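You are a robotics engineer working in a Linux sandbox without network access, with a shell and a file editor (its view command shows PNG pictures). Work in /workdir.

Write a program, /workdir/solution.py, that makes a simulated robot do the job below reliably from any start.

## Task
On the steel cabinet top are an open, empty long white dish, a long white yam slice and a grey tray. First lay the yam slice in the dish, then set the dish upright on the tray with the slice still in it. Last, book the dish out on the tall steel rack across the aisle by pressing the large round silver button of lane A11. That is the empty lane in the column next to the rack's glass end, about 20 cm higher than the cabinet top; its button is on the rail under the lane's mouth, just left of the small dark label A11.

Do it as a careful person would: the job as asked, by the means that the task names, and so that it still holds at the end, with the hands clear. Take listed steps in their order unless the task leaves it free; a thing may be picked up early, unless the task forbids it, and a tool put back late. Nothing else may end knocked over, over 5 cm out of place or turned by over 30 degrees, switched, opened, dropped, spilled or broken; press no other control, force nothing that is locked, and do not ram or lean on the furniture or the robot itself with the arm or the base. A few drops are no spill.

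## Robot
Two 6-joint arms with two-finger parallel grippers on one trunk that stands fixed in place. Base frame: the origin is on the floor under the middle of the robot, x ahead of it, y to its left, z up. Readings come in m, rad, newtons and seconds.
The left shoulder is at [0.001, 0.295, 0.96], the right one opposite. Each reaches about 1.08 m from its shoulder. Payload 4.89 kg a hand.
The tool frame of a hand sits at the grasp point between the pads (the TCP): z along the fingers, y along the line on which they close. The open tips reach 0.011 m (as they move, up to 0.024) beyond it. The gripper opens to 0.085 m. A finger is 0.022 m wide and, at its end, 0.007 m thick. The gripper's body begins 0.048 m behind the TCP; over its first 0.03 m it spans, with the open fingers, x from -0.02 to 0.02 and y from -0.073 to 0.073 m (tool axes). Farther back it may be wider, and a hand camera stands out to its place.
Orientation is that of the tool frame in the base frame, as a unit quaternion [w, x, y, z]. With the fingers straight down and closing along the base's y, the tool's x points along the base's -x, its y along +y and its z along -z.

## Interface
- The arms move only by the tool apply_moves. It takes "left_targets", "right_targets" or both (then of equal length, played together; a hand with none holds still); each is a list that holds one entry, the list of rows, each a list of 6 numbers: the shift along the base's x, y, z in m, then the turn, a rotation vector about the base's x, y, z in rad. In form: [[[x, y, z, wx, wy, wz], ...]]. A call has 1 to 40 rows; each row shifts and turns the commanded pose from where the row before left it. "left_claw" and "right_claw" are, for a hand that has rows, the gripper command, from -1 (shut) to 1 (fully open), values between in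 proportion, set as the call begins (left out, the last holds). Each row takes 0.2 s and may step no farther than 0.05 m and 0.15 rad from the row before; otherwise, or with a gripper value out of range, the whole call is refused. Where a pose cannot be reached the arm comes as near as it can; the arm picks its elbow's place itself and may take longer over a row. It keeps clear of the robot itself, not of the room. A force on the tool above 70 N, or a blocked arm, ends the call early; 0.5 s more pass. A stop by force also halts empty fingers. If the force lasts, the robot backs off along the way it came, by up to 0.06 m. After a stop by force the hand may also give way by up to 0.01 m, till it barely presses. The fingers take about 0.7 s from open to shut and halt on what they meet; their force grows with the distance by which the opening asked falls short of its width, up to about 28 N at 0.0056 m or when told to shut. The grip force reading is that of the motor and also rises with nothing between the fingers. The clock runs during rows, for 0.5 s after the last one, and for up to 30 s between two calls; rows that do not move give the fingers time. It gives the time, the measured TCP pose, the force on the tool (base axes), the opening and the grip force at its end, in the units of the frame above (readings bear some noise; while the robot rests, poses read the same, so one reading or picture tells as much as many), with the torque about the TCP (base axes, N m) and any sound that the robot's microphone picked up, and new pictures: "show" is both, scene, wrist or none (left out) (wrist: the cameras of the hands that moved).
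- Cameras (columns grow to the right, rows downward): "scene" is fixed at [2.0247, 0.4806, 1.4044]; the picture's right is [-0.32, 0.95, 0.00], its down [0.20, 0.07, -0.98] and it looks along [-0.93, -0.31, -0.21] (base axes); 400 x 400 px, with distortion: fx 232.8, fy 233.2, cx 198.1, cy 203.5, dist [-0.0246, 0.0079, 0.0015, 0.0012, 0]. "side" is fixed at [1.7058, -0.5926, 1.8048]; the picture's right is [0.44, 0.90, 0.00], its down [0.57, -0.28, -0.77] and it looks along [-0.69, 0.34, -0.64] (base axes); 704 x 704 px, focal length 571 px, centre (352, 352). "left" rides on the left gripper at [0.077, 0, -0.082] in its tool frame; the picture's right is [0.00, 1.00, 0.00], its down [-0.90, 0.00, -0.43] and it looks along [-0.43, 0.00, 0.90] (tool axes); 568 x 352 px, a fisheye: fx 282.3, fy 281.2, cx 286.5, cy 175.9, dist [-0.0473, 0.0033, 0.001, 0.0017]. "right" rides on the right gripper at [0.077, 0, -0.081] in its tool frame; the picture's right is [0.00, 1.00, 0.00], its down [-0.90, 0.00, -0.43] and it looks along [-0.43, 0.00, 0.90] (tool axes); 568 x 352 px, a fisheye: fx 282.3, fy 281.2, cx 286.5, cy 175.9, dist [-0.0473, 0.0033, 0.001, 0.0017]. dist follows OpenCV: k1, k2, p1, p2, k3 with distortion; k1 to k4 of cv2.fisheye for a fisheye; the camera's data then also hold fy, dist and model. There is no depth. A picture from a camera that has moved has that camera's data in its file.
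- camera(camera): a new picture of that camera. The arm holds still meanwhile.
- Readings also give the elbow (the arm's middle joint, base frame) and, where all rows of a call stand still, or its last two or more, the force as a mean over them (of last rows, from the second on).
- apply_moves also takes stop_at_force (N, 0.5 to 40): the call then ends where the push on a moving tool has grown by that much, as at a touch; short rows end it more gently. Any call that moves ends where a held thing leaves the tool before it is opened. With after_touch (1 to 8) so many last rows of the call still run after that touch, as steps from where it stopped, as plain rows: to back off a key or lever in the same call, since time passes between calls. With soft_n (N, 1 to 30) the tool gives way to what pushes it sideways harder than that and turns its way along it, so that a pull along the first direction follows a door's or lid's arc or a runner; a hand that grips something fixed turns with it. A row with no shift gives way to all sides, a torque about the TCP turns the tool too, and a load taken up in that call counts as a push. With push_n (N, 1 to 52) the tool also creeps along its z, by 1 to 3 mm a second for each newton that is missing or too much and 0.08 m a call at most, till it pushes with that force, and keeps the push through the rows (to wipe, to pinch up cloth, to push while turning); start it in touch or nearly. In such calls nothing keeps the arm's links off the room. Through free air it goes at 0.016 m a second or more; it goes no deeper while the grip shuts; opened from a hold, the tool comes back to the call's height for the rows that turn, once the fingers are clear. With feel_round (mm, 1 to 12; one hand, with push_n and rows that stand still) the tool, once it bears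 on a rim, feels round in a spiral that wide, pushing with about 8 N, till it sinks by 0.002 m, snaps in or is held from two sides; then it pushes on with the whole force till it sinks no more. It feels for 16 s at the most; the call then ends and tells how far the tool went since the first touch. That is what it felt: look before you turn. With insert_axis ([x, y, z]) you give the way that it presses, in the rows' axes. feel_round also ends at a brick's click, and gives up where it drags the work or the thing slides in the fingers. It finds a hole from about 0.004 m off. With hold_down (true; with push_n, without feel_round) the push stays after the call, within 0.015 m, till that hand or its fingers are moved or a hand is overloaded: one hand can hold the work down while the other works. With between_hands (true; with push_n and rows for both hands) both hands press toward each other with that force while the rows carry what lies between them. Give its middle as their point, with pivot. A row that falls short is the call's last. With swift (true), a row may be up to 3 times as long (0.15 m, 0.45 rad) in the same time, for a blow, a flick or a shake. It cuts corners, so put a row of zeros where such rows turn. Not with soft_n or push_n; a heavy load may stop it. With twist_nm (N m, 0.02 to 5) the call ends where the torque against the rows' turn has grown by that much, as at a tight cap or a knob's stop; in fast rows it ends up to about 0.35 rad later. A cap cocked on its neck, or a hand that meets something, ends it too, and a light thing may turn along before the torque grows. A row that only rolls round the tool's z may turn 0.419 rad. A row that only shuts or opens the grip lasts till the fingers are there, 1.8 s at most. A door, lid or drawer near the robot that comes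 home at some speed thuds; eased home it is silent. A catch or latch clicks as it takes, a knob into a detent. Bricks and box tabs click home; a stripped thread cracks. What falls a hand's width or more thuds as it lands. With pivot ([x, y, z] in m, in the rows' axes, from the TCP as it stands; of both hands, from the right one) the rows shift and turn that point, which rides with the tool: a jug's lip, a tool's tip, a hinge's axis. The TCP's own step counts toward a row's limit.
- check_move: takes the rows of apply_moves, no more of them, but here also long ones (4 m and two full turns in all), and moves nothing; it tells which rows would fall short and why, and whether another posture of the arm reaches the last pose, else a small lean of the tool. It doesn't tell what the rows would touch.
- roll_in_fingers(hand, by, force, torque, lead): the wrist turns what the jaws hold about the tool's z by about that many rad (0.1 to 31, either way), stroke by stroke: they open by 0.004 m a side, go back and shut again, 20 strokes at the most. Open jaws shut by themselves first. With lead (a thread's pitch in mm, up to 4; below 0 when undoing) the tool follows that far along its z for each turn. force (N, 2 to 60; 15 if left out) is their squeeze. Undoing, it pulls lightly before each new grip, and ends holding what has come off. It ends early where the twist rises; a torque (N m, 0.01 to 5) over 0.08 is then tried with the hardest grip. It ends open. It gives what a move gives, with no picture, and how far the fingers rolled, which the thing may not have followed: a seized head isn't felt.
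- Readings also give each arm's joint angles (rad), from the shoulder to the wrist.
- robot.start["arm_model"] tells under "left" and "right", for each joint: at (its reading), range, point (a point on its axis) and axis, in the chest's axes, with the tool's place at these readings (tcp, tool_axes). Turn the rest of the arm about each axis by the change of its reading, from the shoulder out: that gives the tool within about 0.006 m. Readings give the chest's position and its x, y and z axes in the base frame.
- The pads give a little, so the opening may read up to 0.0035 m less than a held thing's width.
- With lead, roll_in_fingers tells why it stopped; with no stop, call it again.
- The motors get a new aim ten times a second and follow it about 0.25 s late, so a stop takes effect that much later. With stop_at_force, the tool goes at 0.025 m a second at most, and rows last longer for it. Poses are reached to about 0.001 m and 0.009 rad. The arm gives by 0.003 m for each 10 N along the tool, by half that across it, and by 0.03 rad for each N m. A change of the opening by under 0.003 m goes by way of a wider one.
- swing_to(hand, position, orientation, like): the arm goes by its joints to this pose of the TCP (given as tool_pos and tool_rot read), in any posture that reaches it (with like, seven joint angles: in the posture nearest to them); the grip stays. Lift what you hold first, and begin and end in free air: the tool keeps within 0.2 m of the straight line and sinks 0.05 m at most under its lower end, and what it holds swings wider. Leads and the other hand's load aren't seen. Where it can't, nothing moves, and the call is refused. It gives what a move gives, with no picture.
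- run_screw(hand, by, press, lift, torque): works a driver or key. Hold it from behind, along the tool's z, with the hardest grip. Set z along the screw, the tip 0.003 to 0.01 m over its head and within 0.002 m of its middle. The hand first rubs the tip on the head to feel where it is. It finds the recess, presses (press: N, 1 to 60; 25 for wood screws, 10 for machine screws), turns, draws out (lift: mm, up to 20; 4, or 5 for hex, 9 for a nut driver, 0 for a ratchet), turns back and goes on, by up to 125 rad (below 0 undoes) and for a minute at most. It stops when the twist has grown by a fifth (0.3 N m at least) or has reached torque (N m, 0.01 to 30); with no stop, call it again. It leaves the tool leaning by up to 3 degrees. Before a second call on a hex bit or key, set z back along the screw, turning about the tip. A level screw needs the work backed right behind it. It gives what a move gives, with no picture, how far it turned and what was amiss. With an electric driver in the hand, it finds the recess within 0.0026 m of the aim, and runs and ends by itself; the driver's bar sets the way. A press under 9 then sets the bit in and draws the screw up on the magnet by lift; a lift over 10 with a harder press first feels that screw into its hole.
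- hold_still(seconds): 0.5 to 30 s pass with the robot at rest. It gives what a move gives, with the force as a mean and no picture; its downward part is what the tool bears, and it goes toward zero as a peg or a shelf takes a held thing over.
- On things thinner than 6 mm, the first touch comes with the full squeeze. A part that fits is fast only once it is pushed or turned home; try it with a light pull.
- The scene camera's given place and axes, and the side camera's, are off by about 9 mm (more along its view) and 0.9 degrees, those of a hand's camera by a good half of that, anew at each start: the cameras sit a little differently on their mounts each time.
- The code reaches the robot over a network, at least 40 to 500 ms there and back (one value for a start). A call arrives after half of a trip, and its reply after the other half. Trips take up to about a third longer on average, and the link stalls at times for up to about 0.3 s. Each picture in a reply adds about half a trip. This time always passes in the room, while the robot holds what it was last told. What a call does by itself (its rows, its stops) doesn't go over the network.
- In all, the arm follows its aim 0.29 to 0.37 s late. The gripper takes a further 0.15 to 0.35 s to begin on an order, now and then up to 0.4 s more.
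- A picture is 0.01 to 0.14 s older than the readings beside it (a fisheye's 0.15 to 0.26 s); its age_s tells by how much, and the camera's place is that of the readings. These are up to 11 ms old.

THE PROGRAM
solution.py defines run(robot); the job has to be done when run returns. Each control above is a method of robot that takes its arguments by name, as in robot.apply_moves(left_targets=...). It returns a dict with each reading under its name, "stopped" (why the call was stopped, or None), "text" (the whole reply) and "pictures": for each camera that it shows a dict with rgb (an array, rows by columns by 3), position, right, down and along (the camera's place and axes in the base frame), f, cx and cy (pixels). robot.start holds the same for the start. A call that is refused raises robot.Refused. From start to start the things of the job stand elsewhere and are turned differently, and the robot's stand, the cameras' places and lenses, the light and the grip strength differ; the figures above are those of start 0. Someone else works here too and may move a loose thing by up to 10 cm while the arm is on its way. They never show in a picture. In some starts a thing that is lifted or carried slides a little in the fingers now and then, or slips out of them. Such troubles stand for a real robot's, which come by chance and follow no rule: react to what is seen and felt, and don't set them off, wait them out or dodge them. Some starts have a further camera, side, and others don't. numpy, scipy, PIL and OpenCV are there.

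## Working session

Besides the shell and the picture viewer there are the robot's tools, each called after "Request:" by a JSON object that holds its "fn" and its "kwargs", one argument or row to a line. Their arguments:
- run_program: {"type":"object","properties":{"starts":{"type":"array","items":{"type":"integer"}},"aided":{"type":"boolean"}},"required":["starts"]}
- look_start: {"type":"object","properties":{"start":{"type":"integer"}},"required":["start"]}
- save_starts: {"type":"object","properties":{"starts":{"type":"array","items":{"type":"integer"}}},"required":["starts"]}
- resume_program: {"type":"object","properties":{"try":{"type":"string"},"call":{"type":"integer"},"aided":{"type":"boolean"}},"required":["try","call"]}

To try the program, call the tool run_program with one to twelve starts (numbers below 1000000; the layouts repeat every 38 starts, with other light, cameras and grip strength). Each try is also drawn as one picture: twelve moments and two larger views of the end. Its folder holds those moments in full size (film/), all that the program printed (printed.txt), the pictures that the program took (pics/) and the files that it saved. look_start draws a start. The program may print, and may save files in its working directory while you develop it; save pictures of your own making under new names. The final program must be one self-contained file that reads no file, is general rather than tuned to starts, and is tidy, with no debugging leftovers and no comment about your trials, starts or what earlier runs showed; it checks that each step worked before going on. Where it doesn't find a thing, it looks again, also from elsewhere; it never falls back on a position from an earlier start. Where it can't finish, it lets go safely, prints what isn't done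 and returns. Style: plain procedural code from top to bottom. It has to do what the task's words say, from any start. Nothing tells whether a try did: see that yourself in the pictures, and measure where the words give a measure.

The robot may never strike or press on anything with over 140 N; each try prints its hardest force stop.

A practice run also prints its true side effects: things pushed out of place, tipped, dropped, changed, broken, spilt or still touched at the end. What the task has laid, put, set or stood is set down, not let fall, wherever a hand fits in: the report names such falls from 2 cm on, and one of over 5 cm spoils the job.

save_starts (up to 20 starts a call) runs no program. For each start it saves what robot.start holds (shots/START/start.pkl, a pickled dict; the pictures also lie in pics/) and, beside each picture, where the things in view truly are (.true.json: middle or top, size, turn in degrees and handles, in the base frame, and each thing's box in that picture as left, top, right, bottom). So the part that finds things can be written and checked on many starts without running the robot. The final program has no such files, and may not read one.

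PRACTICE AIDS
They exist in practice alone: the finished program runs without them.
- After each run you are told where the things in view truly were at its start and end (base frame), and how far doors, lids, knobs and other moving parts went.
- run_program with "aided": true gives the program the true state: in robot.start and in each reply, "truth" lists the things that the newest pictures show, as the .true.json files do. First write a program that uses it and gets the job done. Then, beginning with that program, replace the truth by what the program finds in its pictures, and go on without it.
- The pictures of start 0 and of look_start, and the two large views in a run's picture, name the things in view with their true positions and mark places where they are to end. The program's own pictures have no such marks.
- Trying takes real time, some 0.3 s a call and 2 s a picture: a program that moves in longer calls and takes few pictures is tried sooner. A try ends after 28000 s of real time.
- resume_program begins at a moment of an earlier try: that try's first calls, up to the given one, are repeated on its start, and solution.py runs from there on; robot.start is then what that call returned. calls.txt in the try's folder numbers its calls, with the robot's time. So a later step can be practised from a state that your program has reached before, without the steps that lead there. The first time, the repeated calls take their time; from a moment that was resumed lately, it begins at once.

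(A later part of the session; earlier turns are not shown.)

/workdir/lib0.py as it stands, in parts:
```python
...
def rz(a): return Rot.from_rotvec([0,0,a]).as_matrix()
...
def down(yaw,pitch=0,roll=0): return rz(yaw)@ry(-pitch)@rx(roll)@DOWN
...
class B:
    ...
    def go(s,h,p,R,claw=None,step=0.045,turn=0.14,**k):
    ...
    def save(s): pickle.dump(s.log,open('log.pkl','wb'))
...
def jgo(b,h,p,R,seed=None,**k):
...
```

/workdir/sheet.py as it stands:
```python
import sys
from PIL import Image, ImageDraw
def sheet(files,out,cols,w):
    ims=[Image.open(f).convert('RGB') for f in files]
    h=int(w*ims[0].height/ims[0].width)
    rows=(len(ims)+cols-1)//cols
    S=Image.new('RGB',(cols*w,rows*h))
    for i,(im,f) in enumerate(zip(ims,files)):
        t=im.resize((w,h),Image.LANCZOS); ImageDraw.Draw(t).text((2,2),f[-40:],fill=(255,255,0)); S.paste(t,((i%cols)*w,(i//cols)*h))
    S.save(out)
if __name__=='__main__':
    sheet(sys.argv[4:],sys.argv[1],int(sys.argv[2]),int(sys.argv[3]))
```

```bash
cd /workdir; cat > ex2.py <<'E'
def run(robot):
    b=B(robot)
    bt=np.array([0.605,0.877,1.149]); S=[0,0,0,1.8,3.0,2.0,0]
    def shot():
        robot.hold_still(seconds=0.5); b.shot('left','rack')
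    jgo(b,'left',(0.6,0.4,1.15),down(np.radians(70),np.radians(60)),S); shot()
    jgo(b,'left',(0.62,0.55,1.15),down(np.radians(80),np.radians(65)),S); shot()
    jgo(b,'left',(0.62,0.7,1.17),down(np.radians(90),np.radians(65)),S); shot()
    jgo(b,'left',(0.62,0.8,1.19),down(np.radians(90),np.radians(65)),S); shot()
    jgo(b,'left',bt+[0,-0.1,0],down(np.pi/2,np.radians(85)),S,left_claw=-1); shot()
    b.go('left',bt+[0,-0.05,0],down(np.pi/2,np.radians(85))); shot()
    r=b.go('left',bt+[0,-0.01,0],down(np.pi/2,np.radians(85)),stop_at_force=2,step=0.002); print(r['text']);  shot()
    for i in range(8):
        b.r=robot.apply_moves(left_targets=[[[0,0.001,0,0,0,0]]]); print(b.r['left_tool_pos'],b.r['left_contact_force'],[k for k in b.r if 'left' not in k and 'right' not in k], b.r.get('sound'))
        if b.r['left_contact_force'][1]<-25: break
    print(b.r['text'])
    shot()
    b.go('left',bt+[0,-0.1,0],down(np.pi/2,np.radians(85))); shot()
    b.save()
E
cat lib0.py ex2.py > solution.py
```

```text
(no output)
```

Request:
{"fn": "run_program", "kwargs": {
  "starts": [0],
  "aided": true
}}

```text
start 0: the program ran to its end; ended at 42 s after 39 calls; force stops 0; side effects: none; picture: runs/004_start0/film.png
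truly, at the start (base frame, m): yam slice middle [0.75, -0.626, 0.952], turned 34.0 degrees; long dish middle [0.777, -0.305, 0.958], turned -81.0 degrees; service tray middle [1.088, -0.354, 0.95], turned -10.0 degrees; lane a eleven button middle [0.605, 0.884, 1.149], slid to -0.0 (shut 0.0, open 0.004)
truly, at the end (base frame, m): yam slice middle [0.75, -0.626, 0.952], turned 34.0 degrees; long dish middle [0.777, -0.305, 0.958], turned -81.0 degrees; service tray middle [1.088, -0.354, 0.95], turned -10.0 degrees; lane a eleven button middle [0.605, 0.884, 1.149], slid to -0.0 (shut 0.0, open 0.004); lane a ten button middle [0.605, 0.884, 1.044], slid to -0.0 (shut 0.0, open 0.004); lane a twelve button middle [0.605, 0.884, 1.254], slid to -0.0 (shut 0.0, open 0.004); lane b eleven button middle [0.715, 0.884, 1.149], slid to -0.0 (shut 0.0, open 0.004); lane b ten button middle [0.715, 0.884, 1.044], slid to -0.0 (shut 0.0, open 0.004); lane b twelve button middle [0.715, 0.884, 1.254], slid to -0.0 (shut 0.0, open 0.004); lane a nine button middle [0.605, 0.884, 0.939], slid to -0.0 (shut 0.0, open 0.004); lane a thirteen button middle [0.605, 0.884, 1.359], slid to -0.0 (shut 0.0, open 0.004); lane c eleven button middle [0.825, 0.884, 1.149], slid to -0.0 (shut 0.0, open 0.004); lane b nine button middle [0.715, 0.884, 0.939], slid to -0.0 (shut 0.0, open 0.004); lane b thirteen button middle [0.715, 0.884, 1.359], slid to -0.0 (shut 0.0, open 0.004); lane c ten button middle [0.825, 0.884, 1.044], slid to -0.0 (shut 0.0, open 0.004); lane c twelve button middle [0.825, 0.884, 1.254], slid to -0.0 (shut 0.0, open 0.004)
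truly, parts that move: lane a eleven button slides from 0 (shut) to 4 (open) mm: -0 at the start, -0 to 4 on the way, -0 at the end; lane a twelve button slides from 0 (shut) to 4 (open) mm: -0 at the start, -0 to -0 on the way, -0 at the end; lane b eleven button slides from 0 (shut) to 4 (open) mm: -0 at the start, -0 to -0 on the way, -0 at the end; lane b twelve button slides from 0 (shut) to 4 (open) mm: -0 at the start, -0 to -0 on the way, -0 at the end; lane a ten button slides from 0 (shut) to 4 (open) mm: -0 at the start, -0 to -0 on the way, -0 at the end; lane b ten button slides from 0 (shut) to 4 (open) mm: -0 at the start, -0 to -0 on the way, -0 at the end; lane a thirteen button slides from 0 (shut) to 4 (open) mm: -0 at the start, -0 to -0 on the way, -0 at the end; lane b thirteen button slides from 0 (shut) to 4 (open) mm: -0 at the start, -0 to -0 on the way, -0 at the end
85
right_grasp_force: 0.0
right_joint angles: [0.374, -0.213, 0.0, 1.36, 1.147, 1.569, 0.374]
right_elbow: [-0.0244, -0.4462, 1.3759]
left joints allow a turn about the tool's z of: [3.142, -2.793]
chest position: [0.0, 0.0003, 0.9598]
chest axes: [[1.0, 0.0, 0.0], [0.0, 1.0, 0.0], [0.0, 0.0, 1.0]]
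heard: click
stopped in row 16 (left hand): the force on the tool changed by as much as was asked; the commanded pose now lies on the row's line, as far along as the tool got
[0.6047, 0.8549, 1.1493] [-0.2, -2.1, 0.6] ['stopped', 'text', 'time_s', 'chest position', 'chest axes', 'truth', 'pictures'] None
[0.6048, 0.8558, 1.1496] [0.6, -2.2, 0.4] ['stopped', 'text', 'time_s', 'chest position', 'chest axes', 'truth', 'pictures'] None
[0.6048, 0.8557, 1.1496] [0.2, -3.0, -0.4] ['stopped', 'text', 'time_s', 'chest position', 'chest axes', 'truth', 'pictures'] None
[0.6045, 0.8568, 1.1494] [-1.4, -4.0, 0.7] ['stopped', 'text', 'time_s', 'chest position', 'chest axes', 'heard', 'truth', 'pictures'] None
[0.6048, 0.8577, 1.1495] [1.0, -4.7, 0.2] ['stopped', 'text', 'time_s', 'chest position', 'chest axes', 'truth', 'pictures'] None
[0.6047, 0.8577, 1.1495] [0.8, -5.3, 0.0] ['stopped', 'text', 'time_s', 'chest position', 'chest axes', 'truth', 'pictures'] None
[0.6048, 0.8578, 1.1495] [-0.9, -7.8, -0.4] ['stopped', 'text', 'time_s', 'chest position', 'chest axes', 'truth', 'pictures'] None
[0.6048, 0.8579, 1.1495] [0.6, -8.8, 0.8] ['stopped', 'text', 'time_s', 'chest position', 'chest axes', 'truth', 'pictures'] None
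time_s: 37.9
left_tool_pos: [0.6048, 0.8579, 1.1495]
left_tool_rot: [-0.477, 0.523, -0.522, -0.476]
left_contact_force: [0.6, -8.8, 0.8]
left_moment: [0.04, -0.03, 0.0]
left_opening: 0.0
left_grasp_force: 18.2
left_joint angles: [-0.581, 0.592, 0.0, 1.637, 3.632, 2.557, 0.141]
left_elbow: [0.2605, 0.5464, 1.3112]
right_tool_pos: [0.3529, -0.1612, 1.2949]
right_tool_rot: [0.0, 0.0, 1.0, 0.001]
right_contact_force: [-0.6, 0.7, -0.7]
right_moment: [-0.05, 0.03, 0.03]
right_opening: 0.085
right_grasp_force: 0.1
right_joint angles: [0.374, -0.213, 0.0, 1.36, 1.148, 1.569, 0.374]
right_elbow: [-0.0244, -0.4462, 1.3759]
left joints allow a turn about the tool's z of: [3.142, -2.793]
chest position: [0.0, -0.0001, 0.9598]
chest axes: [[1.0, 0.0, 0.0], [0.0, 1.0, 0.0004], [0.0, -0.0004, 1.0]]
left t 40.4 to [0.605 0.777 1.149] err [-0.4  3.4 -1.7] rot 0.0045 F [0.3, -0.8, -0.6] M [0.02, 0.01, 0.03] op 0.0 22.6 q [-0.457, 0.552, 0.0, 1.719, 3.655, 2.677, 0.166] None
```

```bash
cd /workdir; head -c 3300 runs/004_start0/printed.txt | cut -c1-250; python3 sheet.py v/a.png 2 852 $(ls runs/004_start0/pics/*left.png | sed -n 2,7p)
```

```text
ik [0.17 0.09 0.   1.85 2.24 2.59 1.23]
left t 4.1 to [0.6  0.4  1.15] err [ -1.5 -13.3   0.4] rot 0.0746 F [0.2, 0.4, 1.1] M [-0.01, -0.04, 0.01] op 0.0848 0.0 q [0.185, 0.073, 0.0, 1.838, 2.199, 2.541, 1.187] None
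ik [-0.09  0.18  0.    1.86  2.55  2.63  1.  ]
left t 7.3 to [0.62 0.55 1.15] err [ -21.5 -163.2    0.5] rot 0.2598 F [-0.3, 0.3, 0.6] M [-0.05, 0.04, -0.02] op 0.0848 0.0 q [0.183, 0.073, 0.0, 1.838, 2.199, 2.541, 1.187] None
ik [-0.35  0.26  0.    1.73  2.62  2.59  0.86]
left t 10.5 to [0.62 0.7  1.17] err [ -20.3 -310.7  -19.5] rot 0.4179 F [0.2, -0.2, -0.2] M [0.0, -0.01, 0.02] op 0.0848 0.0 q [0.178, 0.075, 0.0, 1.838, 2.208, 2.541, 1.178] None
ik [-0.51  0.32  0.    1.63  2.76  2.48  0.65]
left t 17.3 to [0.62 0.8  1.19] err [-0.1  1.4  1. ] rot 0.0024 F [0.1, 0.5, 0.1] M [0.0, 0.03, 0.02] op 0.0848 0.0 q [-0.513, 0.321, 0.0, 1.623, 2.754, 2.484, 0.642] None
ik [-0.45  0.55  0.    1.72  3.64  2.68  0.18]
left t 21.5 to [0.605 0.777 1.149] err [ 0.1 -0.6  0.5] rot 0.0064 F [-0.2, -0.1, 0.3] M [0.02, 0.01, 0.01] op 0.0 22.8 q [-0.45, 0.546, 0.0, 1.719, 3.639, 2.688, 0.175] None
left t 23.9 to [0.605 0.827 1.149] err [0.4 0.3 0.5] rot 0.0031 F [-0.2, -0.5, 0.3] M [-0.01, 0.02, -0.01] op 0.0 22.1 q [-0.534, 0.574, 0.0, 1.672, 3.651, 2.599, 0.141] None
left t 29.1 to [0.605 0.867 1.149] err [ -0.7 -12.6   0.2] rot 0.0064 F [-0.9, -0.8, 0.6] M [-0.01, -0.02, 0.02] op 0.0 17.8 q [-0.576, 0.592, 0.0, 1.644, 3.651, 2.555, 0.127] stopped in row 16 (left hand): the force on the tool changed by as much as
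time_s: 29.1
left_tool_pos: [0.6043, 0.8544, 1.1492]
left_tool_rot: [0.479, -0.519, 0.523, 0.477]
left_contact_force: [-0.9, -0.8, 0.6]
left_moment: [-0.01, -0.02, 0.02]
left_opening: 0.0
left_grasp_force: 17.8
left_joint angles: [-0.576, 0.592, 0.0, 1.644, 3.651, 2.555, 0.127]
left_elbow: [0.2619, 0.5459, 1.3148]
right_tool_pos: [0.3529, -0.1607, 1.2949]
right_tool_rot: [0.0, 0.0, 1.0, 0.001]
right_contact_force: [0.6, 0.1, -0.4]
right_moment: [0.01, -0.03, -0.02]
right_opening: 0.085
right_grasp_force: 0.0
right_joint angles: [0.374, -0.213, 0.0, 1.36, 1.147, 1.569, 0.374]
right_elbow: [-0.0244, -0.4462, 1.3759]
left joints allow a turn about the tool's z of: [3.142, -2.793]
chest position: [0.0, 0.0003, 0.9598]
chest axes: [[1.0, 0.0, 0.0], [0.0, 1.0, 0.0], [0.0, 0.0, 1.0]]
heard: click
stopped in row 16 (left hand): the force on the tool changed by as much as was asked; the commanded pose now lies on the row's line, as far along as the tool got
[0.6047, 0.8549, 1.1493] [-0.2, -2.1, 0.6] ['stopped', 'text', 'time_s', 'chest position', 'chest axes', 'truth', 'pictures'] None
[0.6048, 0.8558, 1.1496] [0.6, -2.2, 0.4] ['stopped', 'text', 'time_s', 'chest position', 'chest axes', 'truth', 'pictures'] None
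[0.6048, 0.8557, 1.1496] [0.2, -3.0, -0.4] ['stopped', 'text', 'time_s', 'chest position', 'chest axes', 'truth', 'pictures'] None
[0.6045, 0.8568, 1.1494] [-1.4, -4.0, 0.7] ['stopped', 'text', 'time_s', 'chest position', 'chest axes', 'heard', 'truth', 'pictures'] None
[0.6048, 0.8577, 1.1495] [1.0, -4.7, 0.2] ['stopped', 'text', 'time_s', 'chest position', 'chest axes', 'truth', 'pictures'] None
[0.6047, 0.8577, 1.1495] [0.8, -5.3, 0.0] ['stopped
```

View /workdir/v/a.png

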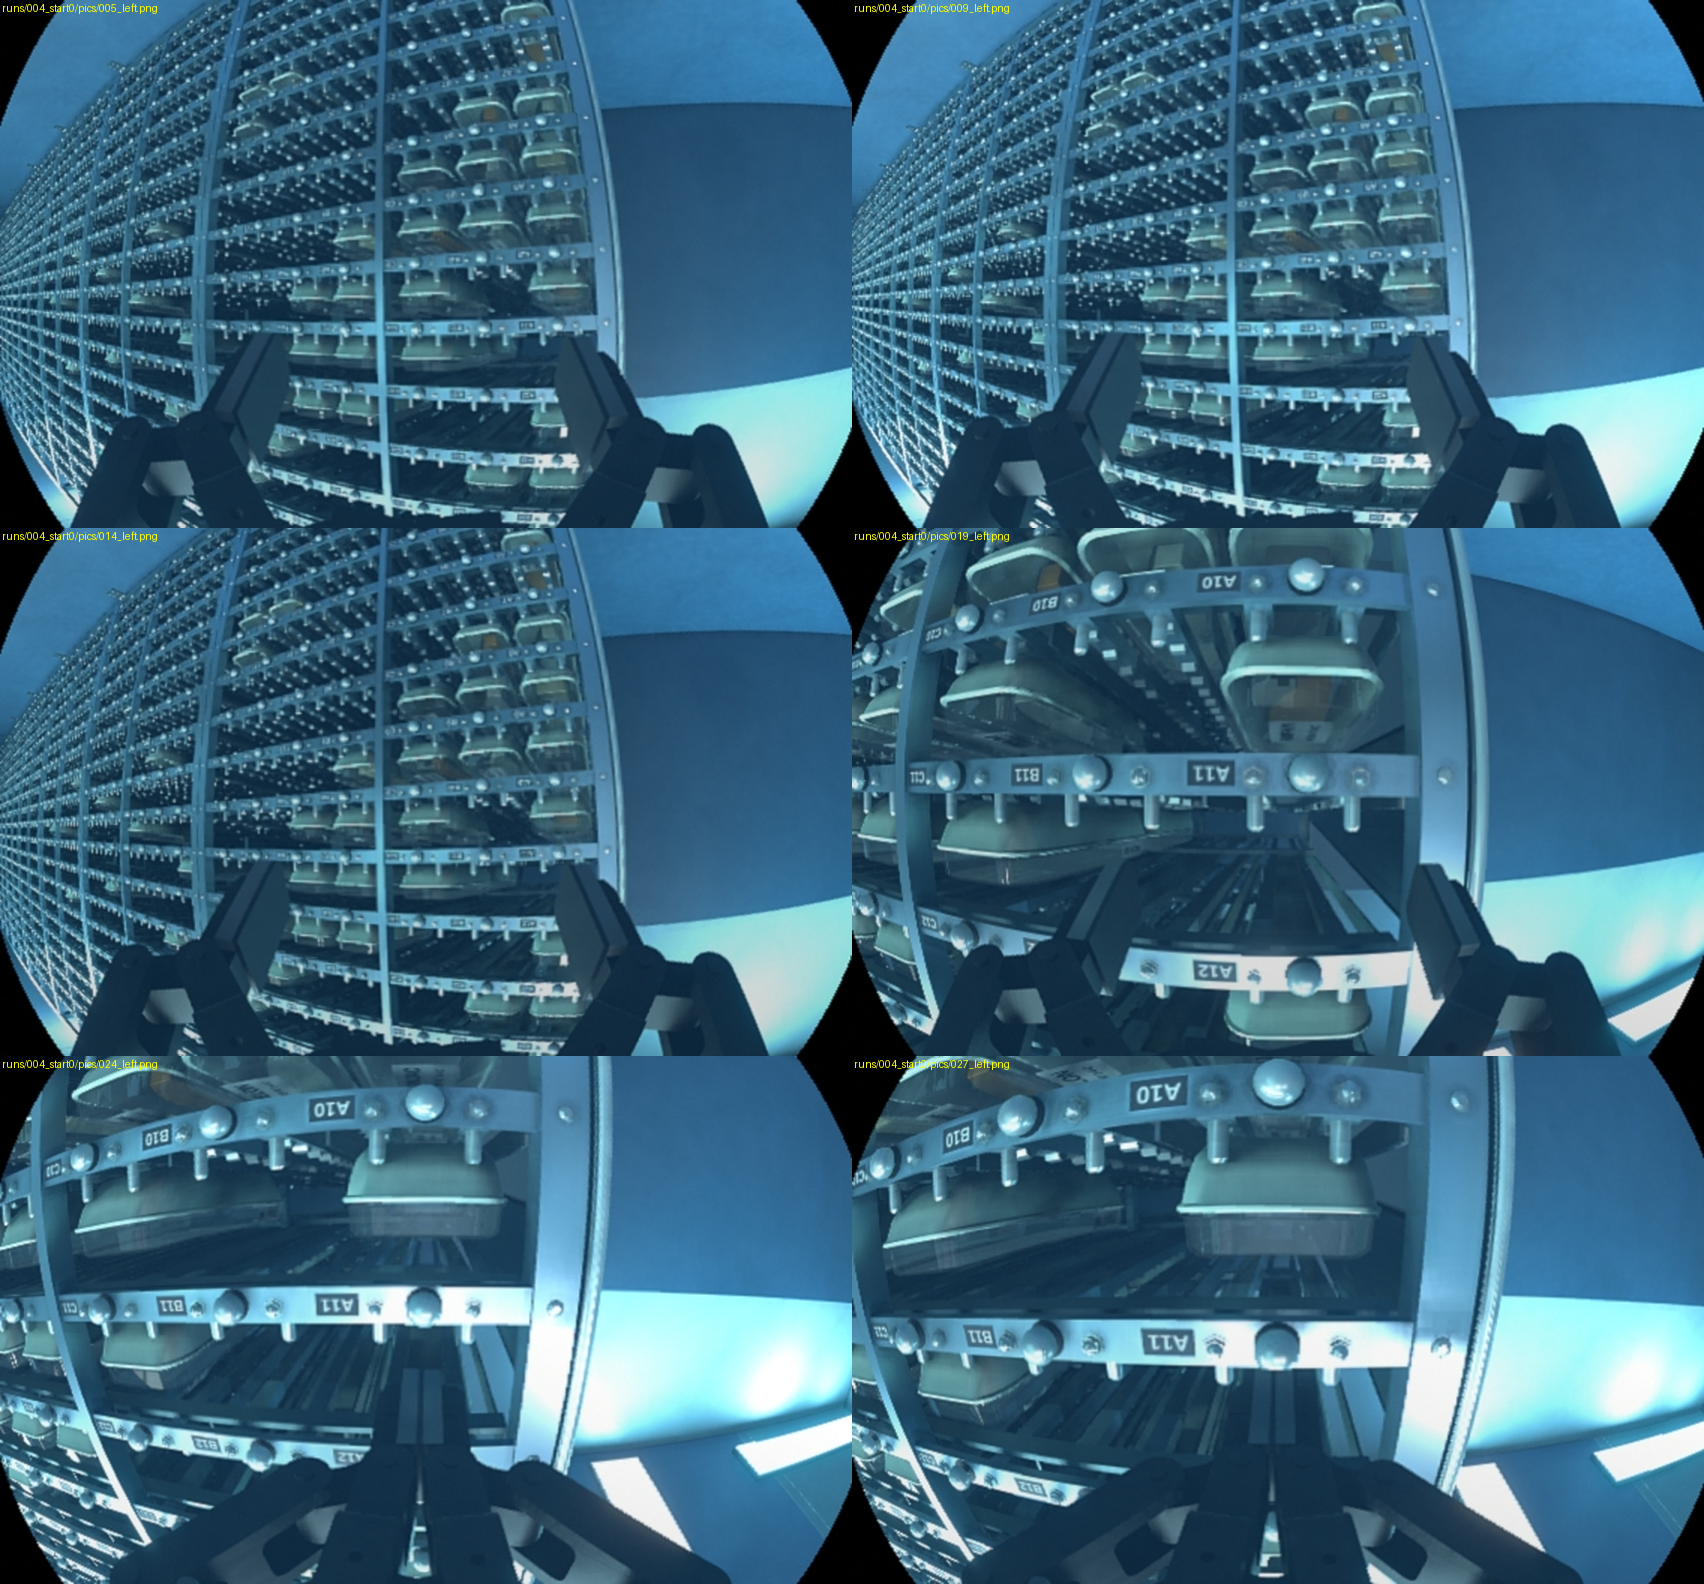

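```bash
cd /workdir; cat > vis0.py <<'E'
import numpy as np, cv2, pickle
def project(pic,P):
    d=(np.asarray(P)-pic['position'])@np.array([pic['right'],pic['down'],pic['along']]).T
    r=np.hypot(d[...,0],d[...,1])+1e-12; th=np.arctan2(r,d[...,2]); k=pic['dist']; t2=th*th
    s=th*(1+t2*(k[0]+t2*(k[1]+t2*(k[2]+t2*k[3]))))/r
    return np.stack([pic['f']*s*d[...,0]+pic['cx'],pic['fy']*s*d[...,1]+pic['cy']],-1)
def rect(pic,o,u,v,hu,hv,res):
    a=np.arange(-hu,hu+1e-9,res); b=np.arange(-hv,hv+1e-9,res)
    P=np.array(o)+a[None,:,None]*np.array(u)+b[:,None,None]*np.array(v)
    m=project(pic,P).astype(np.float32)
    return cv2.remap(pic['rgb'],m[...,0],m[...,1],cv2.INTER_CUBIC)
def grid(im,res,step=0.01):
    im=im.copy(); h,w=im.shape[:2]; n=step/res
    for i in range(-60,61):
        for j in range(-60,61):
            x=int(round((w-1)/2+i*n)); y=int(round((h-1)/2+j*n))
            if 0<=x<w and 0<=y<h: cv2.circle(im,(x,y),2 if i%5==0 and j%5==0 else 0 if (i and j) else 1,(255,0,0),-1)
    return im
def save(n,im): cv2.imwrite(n,im[...,::-1])
E
cat > t.py <<'E'
from vis0 import *
L=pickle.load(open('runs/003_start0/log.pkl','rb'))
def ax(a): a=np.radians(a); return [np.cos(a),np.sin(a),0],[np.sin(a),-np.cos(a),0]
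r=0.0004
A=[grid(rect(L[i]['pic'],[0.75,-0.626,0.964],*ax(34),0.16,0.05,r),r) for i in (3,4,2)]
Bq=[grid(rect(L[i]['pic'],[0.777,-0.305,0.976],*ax(-81),0.16,0.075,r),r) for i in (5,7)]
a=np.vstack(A); b=np.vstack(Bq); h=min(len(a),len(b))
save('v/a.png',np.hstack([a[:h],b[:h]]))
E
python3 t.py
```

```text
(no output)
```

View /workdir/v/a.png

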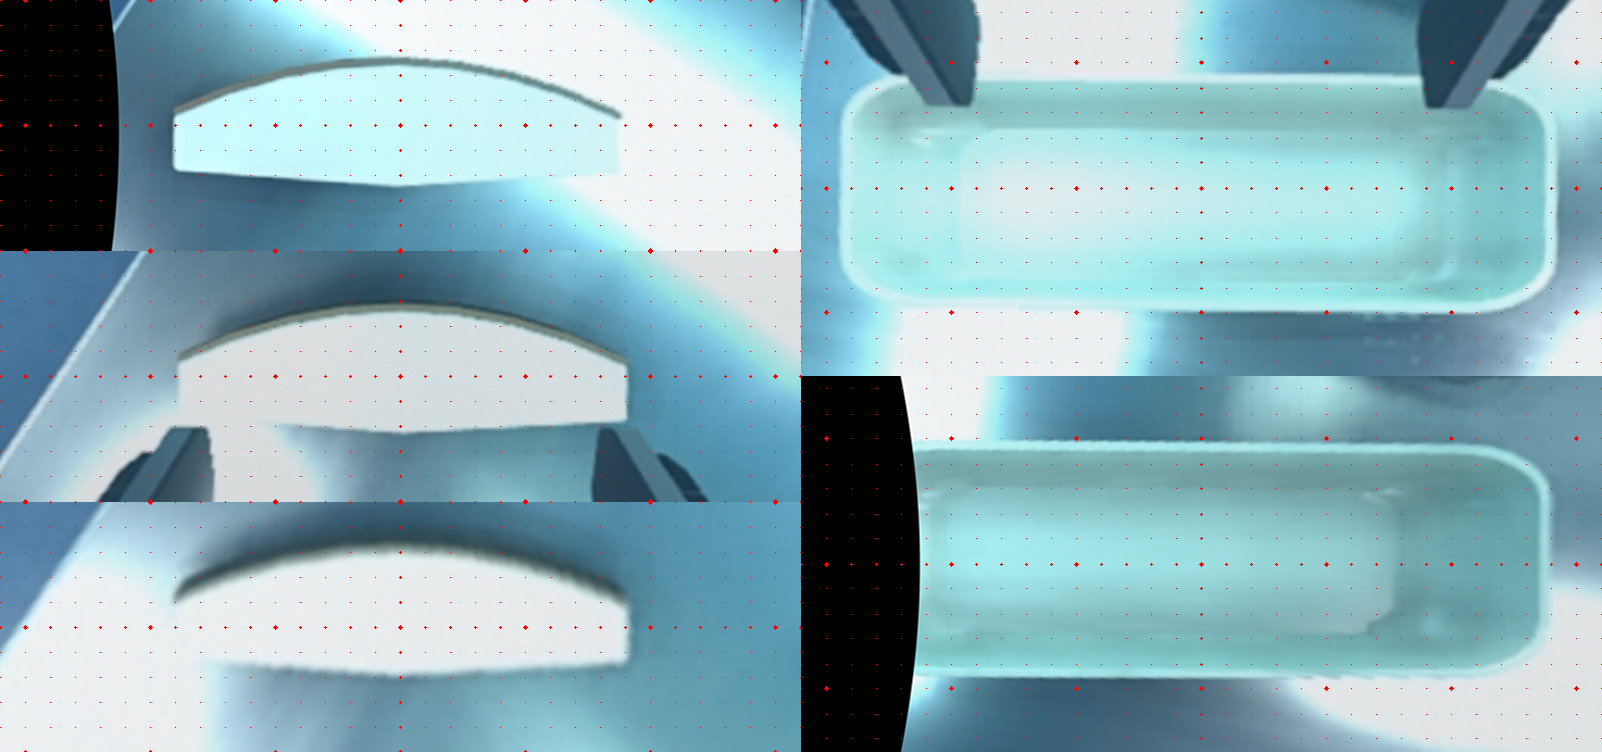

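```bash
cd /workdir; cat > ex3.py <<'E'
def run(robot):
    b=B(robot); H='right'
    def tr(tag):
        print('  ',tag,[(t['name'][:4],t['centre'],t['yaw'],t['tilt'],t['foot_top_z']) for t in b.r['truth'] if 'yaw' in t and t['name'][0]!='s'])
        return {t['name']:t for t in b.r['truth']}
    def still(n=3,**k):
        b.r=robot.apply_moves(right_targets=[[[0]*6]*n],**k); r=b.r
        print('   still',r[H+'_tool_pos'],r[H+'_contact_force'],r[H+'_moment'],r[H+'_opening'],r[H+'_grasp_force'],r['stopped'],r.get('heard'))
    def claw(w): return 2*w/0.085-1
    def wrap(a): return (a+np.pi/2)%np.pi-np.pi/2
    T=tr('start')
    y=T['yam slice']; d=T['long dish']
    yc=np.array(y['centre']); dc=np.array(d['centre']); ya=wrap(np.radians(y['yaw'])); da=wrap(np.radians(d['yaw']))
    for w in (0.085,0.075,0.06,0.04,0.03,0.02):
        still(5,right_claw=claw(w))
    print(robot.check_move(right_targets=[[[0.9,0,0,0,0,0]]]))
    print(robot.check_move(right_targets=[[[0.1,0,0,0,0,0]]]))
    jgo(b,H,yc+[0,0,0.12],down(ya),right_claw=1); still(); b.shot(H,'yam')
    b.go(H,[yc[0],yc[1],0.967],down(ya),step=0.02); still(); b.shot(H,'yam')
    still(1,right_claw=-1); still(); tr('gripped');b.shot(H,'held')
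    b.go(H,[yc[0],yc[1],1.02],down(ya),step=0.02); still(); tr('lifted'); b.shot(H,'held')
    jgo(b,H,[dc[0],dc[1],1.02],down(da)); still(); tr('over'); b.shot(H,'held')
    b.go(H,[dc[0],dc[1],0.96],down(da),step=0.003,stop_at_force=3); still(); tr('down'); b.shot(H,'held')
    still(5,right_claw=claw(0.058)); tr('open')
    b.go(H,[dc[0],dc[1],1.08],down(da),step=0.02); still(5,right_claw=claw(0.025)); T=tr('up'); b.shot(H,'in')
    for roll,depth in ((0.3,0.02),(0.15,0.02),(0.45,0.02),(0.3,0.028)):
        d=T['long dish']; dc=np.array(d['centre']); da=np.radians(d['yaw'])
        if (rz(da)@[0,1,0])[0]<0: da+=np.pi
        R=down(da,0,roll); print('z axis',R[:,2])
        rim=np.r_[dc[:2],0.976]+rz(da)@[0,-0.046,0]
        p=rim+R[:,2]*(depth-0.023)
        jgo(b,H,p-R[:,2]*0.06,R)
        b.go(H,p,R,step=0.01,stop_at_force=5); still(); tr('in')
        still(1,right_claw=-1); still(); tr('pinched')
        b.go(H,p+[0,0,0.03],R,step=0.01); still(); tr('lifted'); b.shot(H,'dishheld'); 
        if roll==0.3: b.shot('side'); b.shot('scene')
        b.go(H,p-[0,0,0.005],R,step=0.003,stop_at_force=5); still(); tr('down')
        still(5,right_claw=claw(0.025)); 
        b.go(H,p-R[:,2]*0.06,R,step=0.02); T=tr('released')
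    b.save()
E
cat lib0.py ex3.py > solution.py
```

```text
(no output)
```

Request:
{"fn": "run_program", "kwargs": {
  "starts": [2],
  "aided": true
}}

```text
start 2: the program ran to its end; ended at 137 s after 88 calls; force stops 0; side effects: none; picture: runs/005_start2/film.png
truly, at the start (base frame, m): yam slice middle [0.837, -0.629, 0.952], turned -106.0 degrees; long dish middle [0.705, -0.322, 0.958], turned -91.0 degrees; service tray middle [1.021, -0.319, 0.95], turned -14.0 degrees; lane a eleven button middle [0.555, 0.834, 1.149], slid to -0.0 (shut 0.0, open 0.004)
truly, at the end (base frame, m): yam slice middle [0.725, -0.321, 0.956], turned -92.0 degrees; long dish middle [0.719, -0.321, 0.958], turned -91.0 degrees; service tray middle [1.021, -0.319, 0.95], turned -14.0 degrees; lane a eleven button middle [0.555, 0.834, 1.149], slid to -0.0 (shut 0.0, open 0.004)
truly, parts that move: lane a eleven button slides from 0 (shut) to 4 (open) mm: -0 at the start, -0 to -0 on the way, -0 at the end; top tool drawer unit drawer slides from 0 (shut) to 480 (open) mm: 0 at the start, 0 to 0 on the way, 0 at the end
5754 -0.95533649]
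ik [-0.06  0.14  0.    1.83  2.27  1.56  1.53]
right t 117.5 to [ 0.6538 -0.3189  1.0285] err [ 0.1 -0.7 -0.3] rot 0.0027 F [0.6, 0.1, 0.1] M [0.02, 0.01, 0.06] op 0.0247 0.1 q [-0.061, 0.136, 0.0, 1.831, 2.267, 1.559, 1.531] None
right t 120.7 to [ 0.6715 -0.3192  0.9712] err [-1.8  0.3  8. ] rot 0.0061 F [0.3, 0.1, 1.1] M [0.0, -0.07, 0.03] op 0.0251 0.1 q [-0.059, 0.225, 0.0, 1.862, 2.388, 1.557, 1.524] stopped in row 6 (right hand): the force on the tool changed by as much as was asked; the commanded pose now lies on the row's line, as far along as the tool got
   still [0.6696, -0.3189, 0.9793] [0.2, 0.0, 1.0] [0.01, -0.05, -0.02] 0.025 0.0 None None
   in [('yam ', [0.72, -0.32, 0.956], -91.0, 0, [0.944, 0.968]), ('long', [0.716, -0.32, 0.958], -91.0, 0, [0.94, 0.976])]
   still [0.6693, -0.3189, 0.9778] [-0.1, 0.5, -0.6] [0.05, 0.01, -0.05] 0.0053 18.9 None None
   still [0.6693, -0.3189, 0.9778] [0.5, 0.4, 0.9] [0.0, 0.02, 0.0] 0.0053 19.3 None None
   pinched [('yam ', [0.721, -0.32, 0.956], -91.0, 0, [0.944, 0.968]), ('long', [0.717, -0.32, 0.958], -91.0, 0, [0.94, 0.976])]
right t 127.0 to [ 0.6715 -0.3192  1.0012] err [0.  1.7 0.4] rot 0.0021 F [0.8, 0.0, -2.8] M [-0.01, 0.19, 0.04] op 0.0048 18.9 q [-0.056, 0.204, 0.0, 1.822, 2.325, 1.562, 1.536] None
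   still [0.6715, -0.3175, 1.0016] [0.4, -0.4, -4.5] [0.03, 0.18, 0.02] 0.0048 19.0 None None
   lifted [('yam ', [0.723, -0.319, 0.979], -92.0, 1, [0.966, 0.992]), ('long', [0.72, -0.319, 0.981], -91.0, 1, [0.962, 1.0])]
right t 131.6 to [ 0.6715 -0.3192  0.9662] err [-0.5 -0.3 11.8] rot 0.0112 F [-0.2, 1.6, -1.7] M [-0.05, 0.02, 0.02] op 0.0048 18.7 q [-0.059, 0.227, 0.0, 1.869, 2.405, 1.559, 1.531] stopped in row 11 (right hand): the force on the tool changed by as much as was asked; the commanded pose now lies on the row's line, as far along as the tool got
   still [0.6711, -0.3195, 0.9783] [-0.5, -0.4, -0.7] [-0.1, -0.03, 0.0] 0.0048 19.4 None None
   down [('yam ', [0.723, -0.321, 0.956], -92.0, 0, [0.944, 0.968]), ('long', [0.719, -0.321, 0.958], -91.0, 0, [0.94, 0.976])]
   still [0.6712, -0.3195, 0.9784] [-0.1, 0.3, 0.1] [0.01, 0.04, -0.03] 0.025 0.1 None None
right t 136.7 to [ 0.6538 -0.3189  1.0285] err [ 1.5 -1.  -1.6] rot 0.0071 F [0.4, 0.8, 0.3] M [0.02, 0.04, 0.01] op 0.025 0.1 q [-0.063, 0.14, 0.0, 1.833, 2.278, 1.557, 1.529] None
   released [('yam ', [0.725, -0.321, 0.956], -92.0, 0, [0.944, 0.968]), ('long', [0.719, -0.321, 0.958], -91.0, 0, [0.94, 0.976])]
```

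```bash
cd /workdir; cut -c1-230 runs/005_start2/printed.txt | sed 's/ q \[.*\] / /; s/stopped in row.*/STOP/' | head -85 | tail -n +8;  python3 sheet.py v/a.png 3 568 $(ls runs/005_start2/pics/*right.png | sed -n 3,11p)
```

```text
{'stopped': None, 'text': 'right hand would fall short: row 1 (row 1: joint 3 at its end (1 is at the shoulder); short by 0.548 m and 0.0 rad; no clear posture reaches the last pose from here)', 'right hand would fall short': 'row
{'stopped': None, 'text': 'every row is in reach', 'every row is in reach': '', 'truth': [{'name': 'yam slice', 'centre': [0.837, -0.629, 0.952], 'size': [0.186, 0.051, 0.024], 'yaw': -106.0, 'tilt': 0, 'foot_top_z': [0.94, 0.964]
ik [-0.43  0.8   0.    0.62  1.42  1.57 -1.72]
right t 17.9 to [ 0.837 -0.629  1.072] err [ 1.9  0.  -0.4] rot 0.0071 F [0.7, -0.2, -0.5] M [-0.01, 0.01, -0.02] op 0.0854 0.2 None
   still [0.8388, -0.629, 1.0716] [-0.7, 0.1, 0.2] [0.06, -0.01, -0.02] 0.0854 0.0 None None
right t 21.3 to [ 0.837 -0.629  0.967] err [ 1.3 -0.6 -2.5] rot 0.005 F [-0.6, -0.6, 0.0] M [-0.01, -0.01, 0.0] op 0.0854 0.0 None
   still [0.8383, -0.6295, 0.9647] [0.2, 0.4, -0.5] [0.02, -0.02, -0.01] 0.0854 0.0 None None
   still [0.8387, -0.6299, 0.9651] [0.3, 0.0, -0.5] [0.0, 0.03, 0.0] 0.0491 20.4 None None
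   still [0.8387, -0.6298, 0.9651] [0.4, -0.9, -0.3] [-0.04, -0.01, 0.0] 0.0491 20.0 None None
   gripped [('yam ', [0.839, -0.629, 0.952], -106.0, 0, [0.94, 0.964]), ('long', [0.705, -0.322, 0.958], -91.0, 0, [0.94, 0.976])]
right t 28.3 to [ 0.837 -0.629  1.02 ] err [ 0.5  0.1 -0.1] rot 0.0023 F [0.0, -0.3, -2.1] M [0.0, -0.03, -0.01] op 0.0491 20.4 None
   still [0.8375, -0.6289, 1.0203] [0.4, 0.3, -2.0] [0.02, -0.02, 0.0] 0.0491 19.4 None None
   lifted [('yam ', [0.838, -0.629, 1.007], -106.0, 0, [0.995, 1.019]), ('long', [0.705, -0.322, 0.958], -91.0, 0, [0.94, 0.976])]
ik [-0.06  0.38  0.    1.43  1.81  1.57 -1.61]
right t 33.2 to [ 0.705 -0.322  1.02 ] err [-0.2 -0.6 -0.9] rot 0.0088 F [-0.5, -0.3, -0.8] M [0.01, 0.02, 0.01] op 0.0491 19.4 None
   still [0.7049, -0.3222, 1.019] [-0.3, -0.1, -2.5] [0.02, 0.02, -0.04] 0.0491 20.3 None None
   over [('yam ', [0.705, -0.322, 1.006], -91.0, 0, [0.993, 1.018]), ('long', [0.705, -0.322, 0.958], -91.0, 0, [0.94, 0.976])]
right t 39.0 to [ 0.705 -0.322  0.96 ] err [ 0.  -0.9  9.4] rot 0.0067 F [-1.2, -0.2, -1.7] M [-0.03, -0.03, 0.03] op 0.0491 20.2 STOP
   still [0.705, -0.3229, 0.9696] [-1.0, 1.4, -1.9] [0.0, -0.01, -0.02] 0.0491 20.4 None None
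   down [('yam ', [0.705, -0.323, 0.956], -91.0, 0, [0.944, 0.969]), ('long', [0.705, -0.322, 0.958], -91.0, 0, [0.94, 0.976])]
   still [0.7051, -0.3229, 0.9691] [-0.4, -0.2, 0.8] [-0.01, -0.03, 0.01] 0.0582 0.2 None None
   open [('yam ', [0.705, -0.323, 0.956], -91.0, 0, [0.944, 0.968]), ('long', [0.705, -0.322, 0.958], -91.0, 0, [0.94, 0.976])]
right t 44.7 to [ 0.705 -0.322  1.08 ] err [-0.4 -1.4 -0.6] rot 0.0073 F [-0.9, 0.0, 0.1] M [-0.01, 0.02, 0.02] op 0.0586 0.1 None
   still [0.7047, -0.3234, 1.0794] [0.1, 0.6, 0.4] [-0.03, 0.01, 0.01] 0.0247 0.1 None None
   up [('yam ', [0.705, -0.323, 0.956], -91.0, 0, [0.944, 0.968]), ('long', [0.705, -0.322, 0.958], -91.0, 0, [0.94, 0.976])]
z axis [ 0.2954752  -0.00515754 -0.95533649]
ik [-0.07  0.1   0.    1.85  2.25  1.56  1.52]
right t 53.8 to [ 0.6404 -0.3209  1.0362] err [-0.3  0.3  0.2] rot 0.0023 F [0.1, -0.9, -0.6] M [0.01, -0.01, -0.05] op 0.0247 0.1 None
right t 56.9 to [ 0.6581 -0.3212  0.9789] err [-1.9 -0.7  6.4] rot 0.0028 F [0.5, 0.1, 1.4] M [0.01, -0.04, 0.01] op 0.0247 0.5 STOP
   still [0.6562, -0.3219, 0.9854] [1.3, -0.1, 1.2] [0.03, -0.04, 0.03] 0.0247 0.1 None None
   in [('yam ', [0.705, -0.322, 0.956], -91.0, 0, [0.944, 0.968]), ('long', [0.705, -0.322, 0.958], -91.0, 0, [0.94, 0.976])]
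   still [0.6559, -0.3219, 0.9851] [-0.3, 1.1, 0.1] [-0.02, 0.04, 0.12] 0.0048 18.6 None None
   still [0.6559, -0.3219, 0.9851] [-0.1, 0.8, -0.4] [-0.22, 0.04, -0.01] 0.0048 18.3 None None
   pinched [('yam ', [0.707, -0.323, 0.956], -92.0, 0, [0.944, 0.968]), ('long', [0.706, -0.322, 0.958], -91.0, 0, [0.94, 0.976])]
right t 62.6 to [ 0.6581 -0.3212  1.0089] err [ 0.4  0.1 -0.7] rot 0.0018 F [0.6, 0.2, -3.6] M [-0.01, 0.17, 0.01] op 0.0048 18.7 None
   still [0.6584, -0.3211, 1.0081] [-0.6, -0.2, -3.6] [0.0, 0.21, 0.02] 0.0048 19.3 None None
   lifted [('yam ', [0.709, -0.322, 0.978], -92.0, 1, [0.965, 0.991]), ('long', [0.708, -0.322, 0.98], -91.0, 1, [0.96, 0.999])]
right t 67.2 to [ 0.6581 -0.3212  0.9739] err [-0.8  0.4 11.3] rot 0.0038 F [0.2, -0.2, -1.8] M [0.05, 0.02, -0.01] op 0.0048 19.0 STOP
   still [0.6573, -0.3208, 0.9853] [0.3, 0.1, -2.5] [0.06, 0.12, 0.05] 0.0048 18.8 None None
   down [('yam ', [0.708, -0.322, 0.956], -92.0, 0, [0.944, 0.968]), ('long', [0.708, -0.321, 0.958], -91.0, 0, [0.94, 0.976])]
   still [0.6573, -0.3208, 0.9853] [0.9, 0.2, 0.7] [0.01, 0.01, -0.02] 0.0249 0.1 None None
right t 72.1 to [ 0.6404 -0.3209  1.0362] err [ 0.3 -0.9 -1. ] rot 0.0038 F [1.0, -0.5, -0.6] M [0.01, 0.02, 0.01] op 0.0249 0.0 None
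   released [('yam ', [0.708, -0.322, 0.956], -92.0, 0, [0.944, 0.968]), ('long', [0.708, -0.321, 0.958], -91.0, 0, [0.94, 0.976])]
z axis [ 0.14941537 -0.00260806 -0.98877108]
ik [-0.06  0.18  0.    1.69  2.02  1.56  1.53]
right t 74.2 to [ 0.6526 -0.32    1.0383] err [ 0.4  0.5 -0.6] rot 0.0031 F [0.2, -0.1, 0.2] M [-0.02, 0.01, 0.01] op 0.0249 0.1 None
right t 77.5 to [ 0.6616 -0.3202  0.979 ] err [-1.3 -0.1  3.4] rot 0.01 F [0.5, 0.5, 1.1] M [-0.05, 0.0, 0.03] op 0.0249 0.1 STOP
   still [0.6602, -0.3203, 0.9825] [-1.2, 0.0, 1.4] [0.0, -0.02, -0.02] 0.0249 0.0 None None
   in [('yam ', [0.708, -0.322, 0.956], -92.0, 0, [0.944, 0.968]), ('long', [0.708, -0.321, 0.958], -91.0, 0, [0.94, 0.976])]
   still [0.6604, -0.32, 0.9833] [0.7, -0.6, 1.6] [-0.02, -0.26, 0.0] 0.0057 20.1 None None
   still [0.6604, -0.32, 0.9833] [0.6, 1.1, 0.7] [0.02, -0.33, 0.03] 0.0057 19.7 None None
   pinched [('yam ', [0.708, -0.322, 0.956], -92.0, 0, [0.944, 0.968]), ('long', [0.707, -0.321, 0.958], -91.0, 0, [0.94, 0.976])]
right t 83.2 to [ 0.6616 -0.3202  1.009 ] err [-1.3 -0.6  0. ] rot 0.0156 F [-0.4, -0.3, -4.1] M [0.03, 0.17, -0.02] op 0.0047 19.2 None
   still [0.6604, -0.3208, 1.0092] [0.4, -1.0, -4.2] [0.0, 0.17, 0.01] 0.0047 19.2 None None
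   lifted [('yam ', [0.705, -0.322, 0.974], -92.0, 10, [0.957, 0.991]), ('long', [0.705, -0.322, 0.976], -91.0, 10, [0.95, 1.003])]
right t 87.3 to [ 0.6616 -0.3202  0.974 ] err [ 1.5  0.4 15.4] rot 0.0033 F [0.6, -0.3, -2.7] M [-0.03, -0.04, 0.02] op 0.0047 19.1 STOP
   still [0.6631, -0.3199, 0.9896] [0.8, 0.6, -2.1] [-0.03, 0.02, 0.01] 0.0047 18.8 None None
   down [('yam ', [0.71, -0.321, 0.959], -92.0, 4, [0.945, 0.973]), ('long', [0.709, -0.321, 0.961], -91.0, 4, [0.939, 0.983])]
   still [0.6631, -0.3199, 0.9896] [0.3, 0.6, 0.0] [0.01, -0.01, -0.03] 0.025 0.0 None None
right t 92.4 to [ 0.6526 -0.32    1.0383] err [-2.  -1.   0.7] rot 0.0059 F [-0.7, -0.8, -0.2] M [0.0, -0.01, 0.0] op 0.025 0.0 None
   released [('yam ', [0.71, -0.321, 0.956], -92.0, 0, [0.944, 0.968]), ('long', [0.709, -0.321, 0.958], -91.0, 0, [0.94, 0.976])]
z axis [ 0.43489929 -0.0075912  -0.9004471 ]
ik [-0.07  0.05  0.    1.99  2.49  1.55  1.52]
right t 94.8 to [ 0.6356 -0.3197  1.0327] err [ 2.   0.4 -0.7] rot 0.004 F [-0.4, -0.8, -1.1] M [-0.02, 0.01, -0.02] op 0.025 0.0 None
right t 98.0 to [ 0.6617 -0.3202  0.9787] err [-0.9  1.3  3.1] rot 0.0047 F [1.1, -0.9, 1.8] M [0.01, -0.03, 0.0] op 0.0252 0.3 STOP
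   still [0.6598, -0.3189, 0.9817] [0.6, -0.1, 0.1] [0.01, -0.03, -0.01] 0.0249 0.0 None None
   in [('yam ', [0.712, -0.321, 0.956], -91.0, 0, [0.944, 0.968]), ('long', [0.709, -0.321, 0.958], -91.0, 0, [0.94, 0.976])]
   still [0.66, -0.3189, 0.9806] [-0.7, 0.5, 0.1] [-0.02, 0.18, 0.0] 0.0052 18.9 None None
   still [0.6601, -0.3189, 0.9806] [-0.7, -0.9, 0.7] [-0.08, 0.21, -0.05] 0.0052 19.2 None None
   pinched [('yam ', [0.715, -0.321, 0.961], -91.0, 7, [0.946, 0.976]), ('long', [0.713, -0.321, 0.962], -91.0, 7, [0.939, 0.986])]
right t 104.5 to [ 0.6617 -0.3202  1.0087] err [-1.2 -2.2  1.9] rot 0.005 F [-1.0, -0.8, -3.4] M [-0.01, 0.22, -0.02] op 0.0052 19.4 None
   still [0.6606, -0.3223, 1.0105] [-0.4, 0.5, -3.8] [0.01, 0.23, -0.01] 0.0052 19.1 None None
   lifted [('yam ', [0.716, -0.324, 0.991], -91.0, 8, [0.976, 1.007]), ('long', [0.713, -0.324, 0.993], -91.0, 8, [0.968, 1.018])]
right t 109.2 to [ 0.6617 -0.3202  0.9737] err [1.8 2.3 6.8] rot 0.004 F [0.4, 0.5, -2.1] M [0.0, 0.13, -0.01] op 0.0052 19.3 STOP
   still [0.6634, -0.318, 0.9805] [-0.7, 0.1, -0.9] [-0.23, 0.22, -0.09] 0.0052 19.3 None None
   down [('yam ', [0.719, -0.32, 0.961], -91.0, 8, [0.946, 0.976]), ('long', [0.716, -0.32, 0.963], -91.0, 8, [0.939, 0.987])]
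   still [0.6635, -0.3183, 0.9795] [-0.2, -0.6, 0.1] [-0.02, 0.0, 0.02] 0.0247 0.1 None None
right t 115.3 to [ 0.6356 -0.3197  1.0327] err [-0.3  0.2  0.6] rot 0.0039 F [0.6, 1.0, 0.7] M [-0.02, 0.02, -0.03] op 0.0247 0.1 None
```

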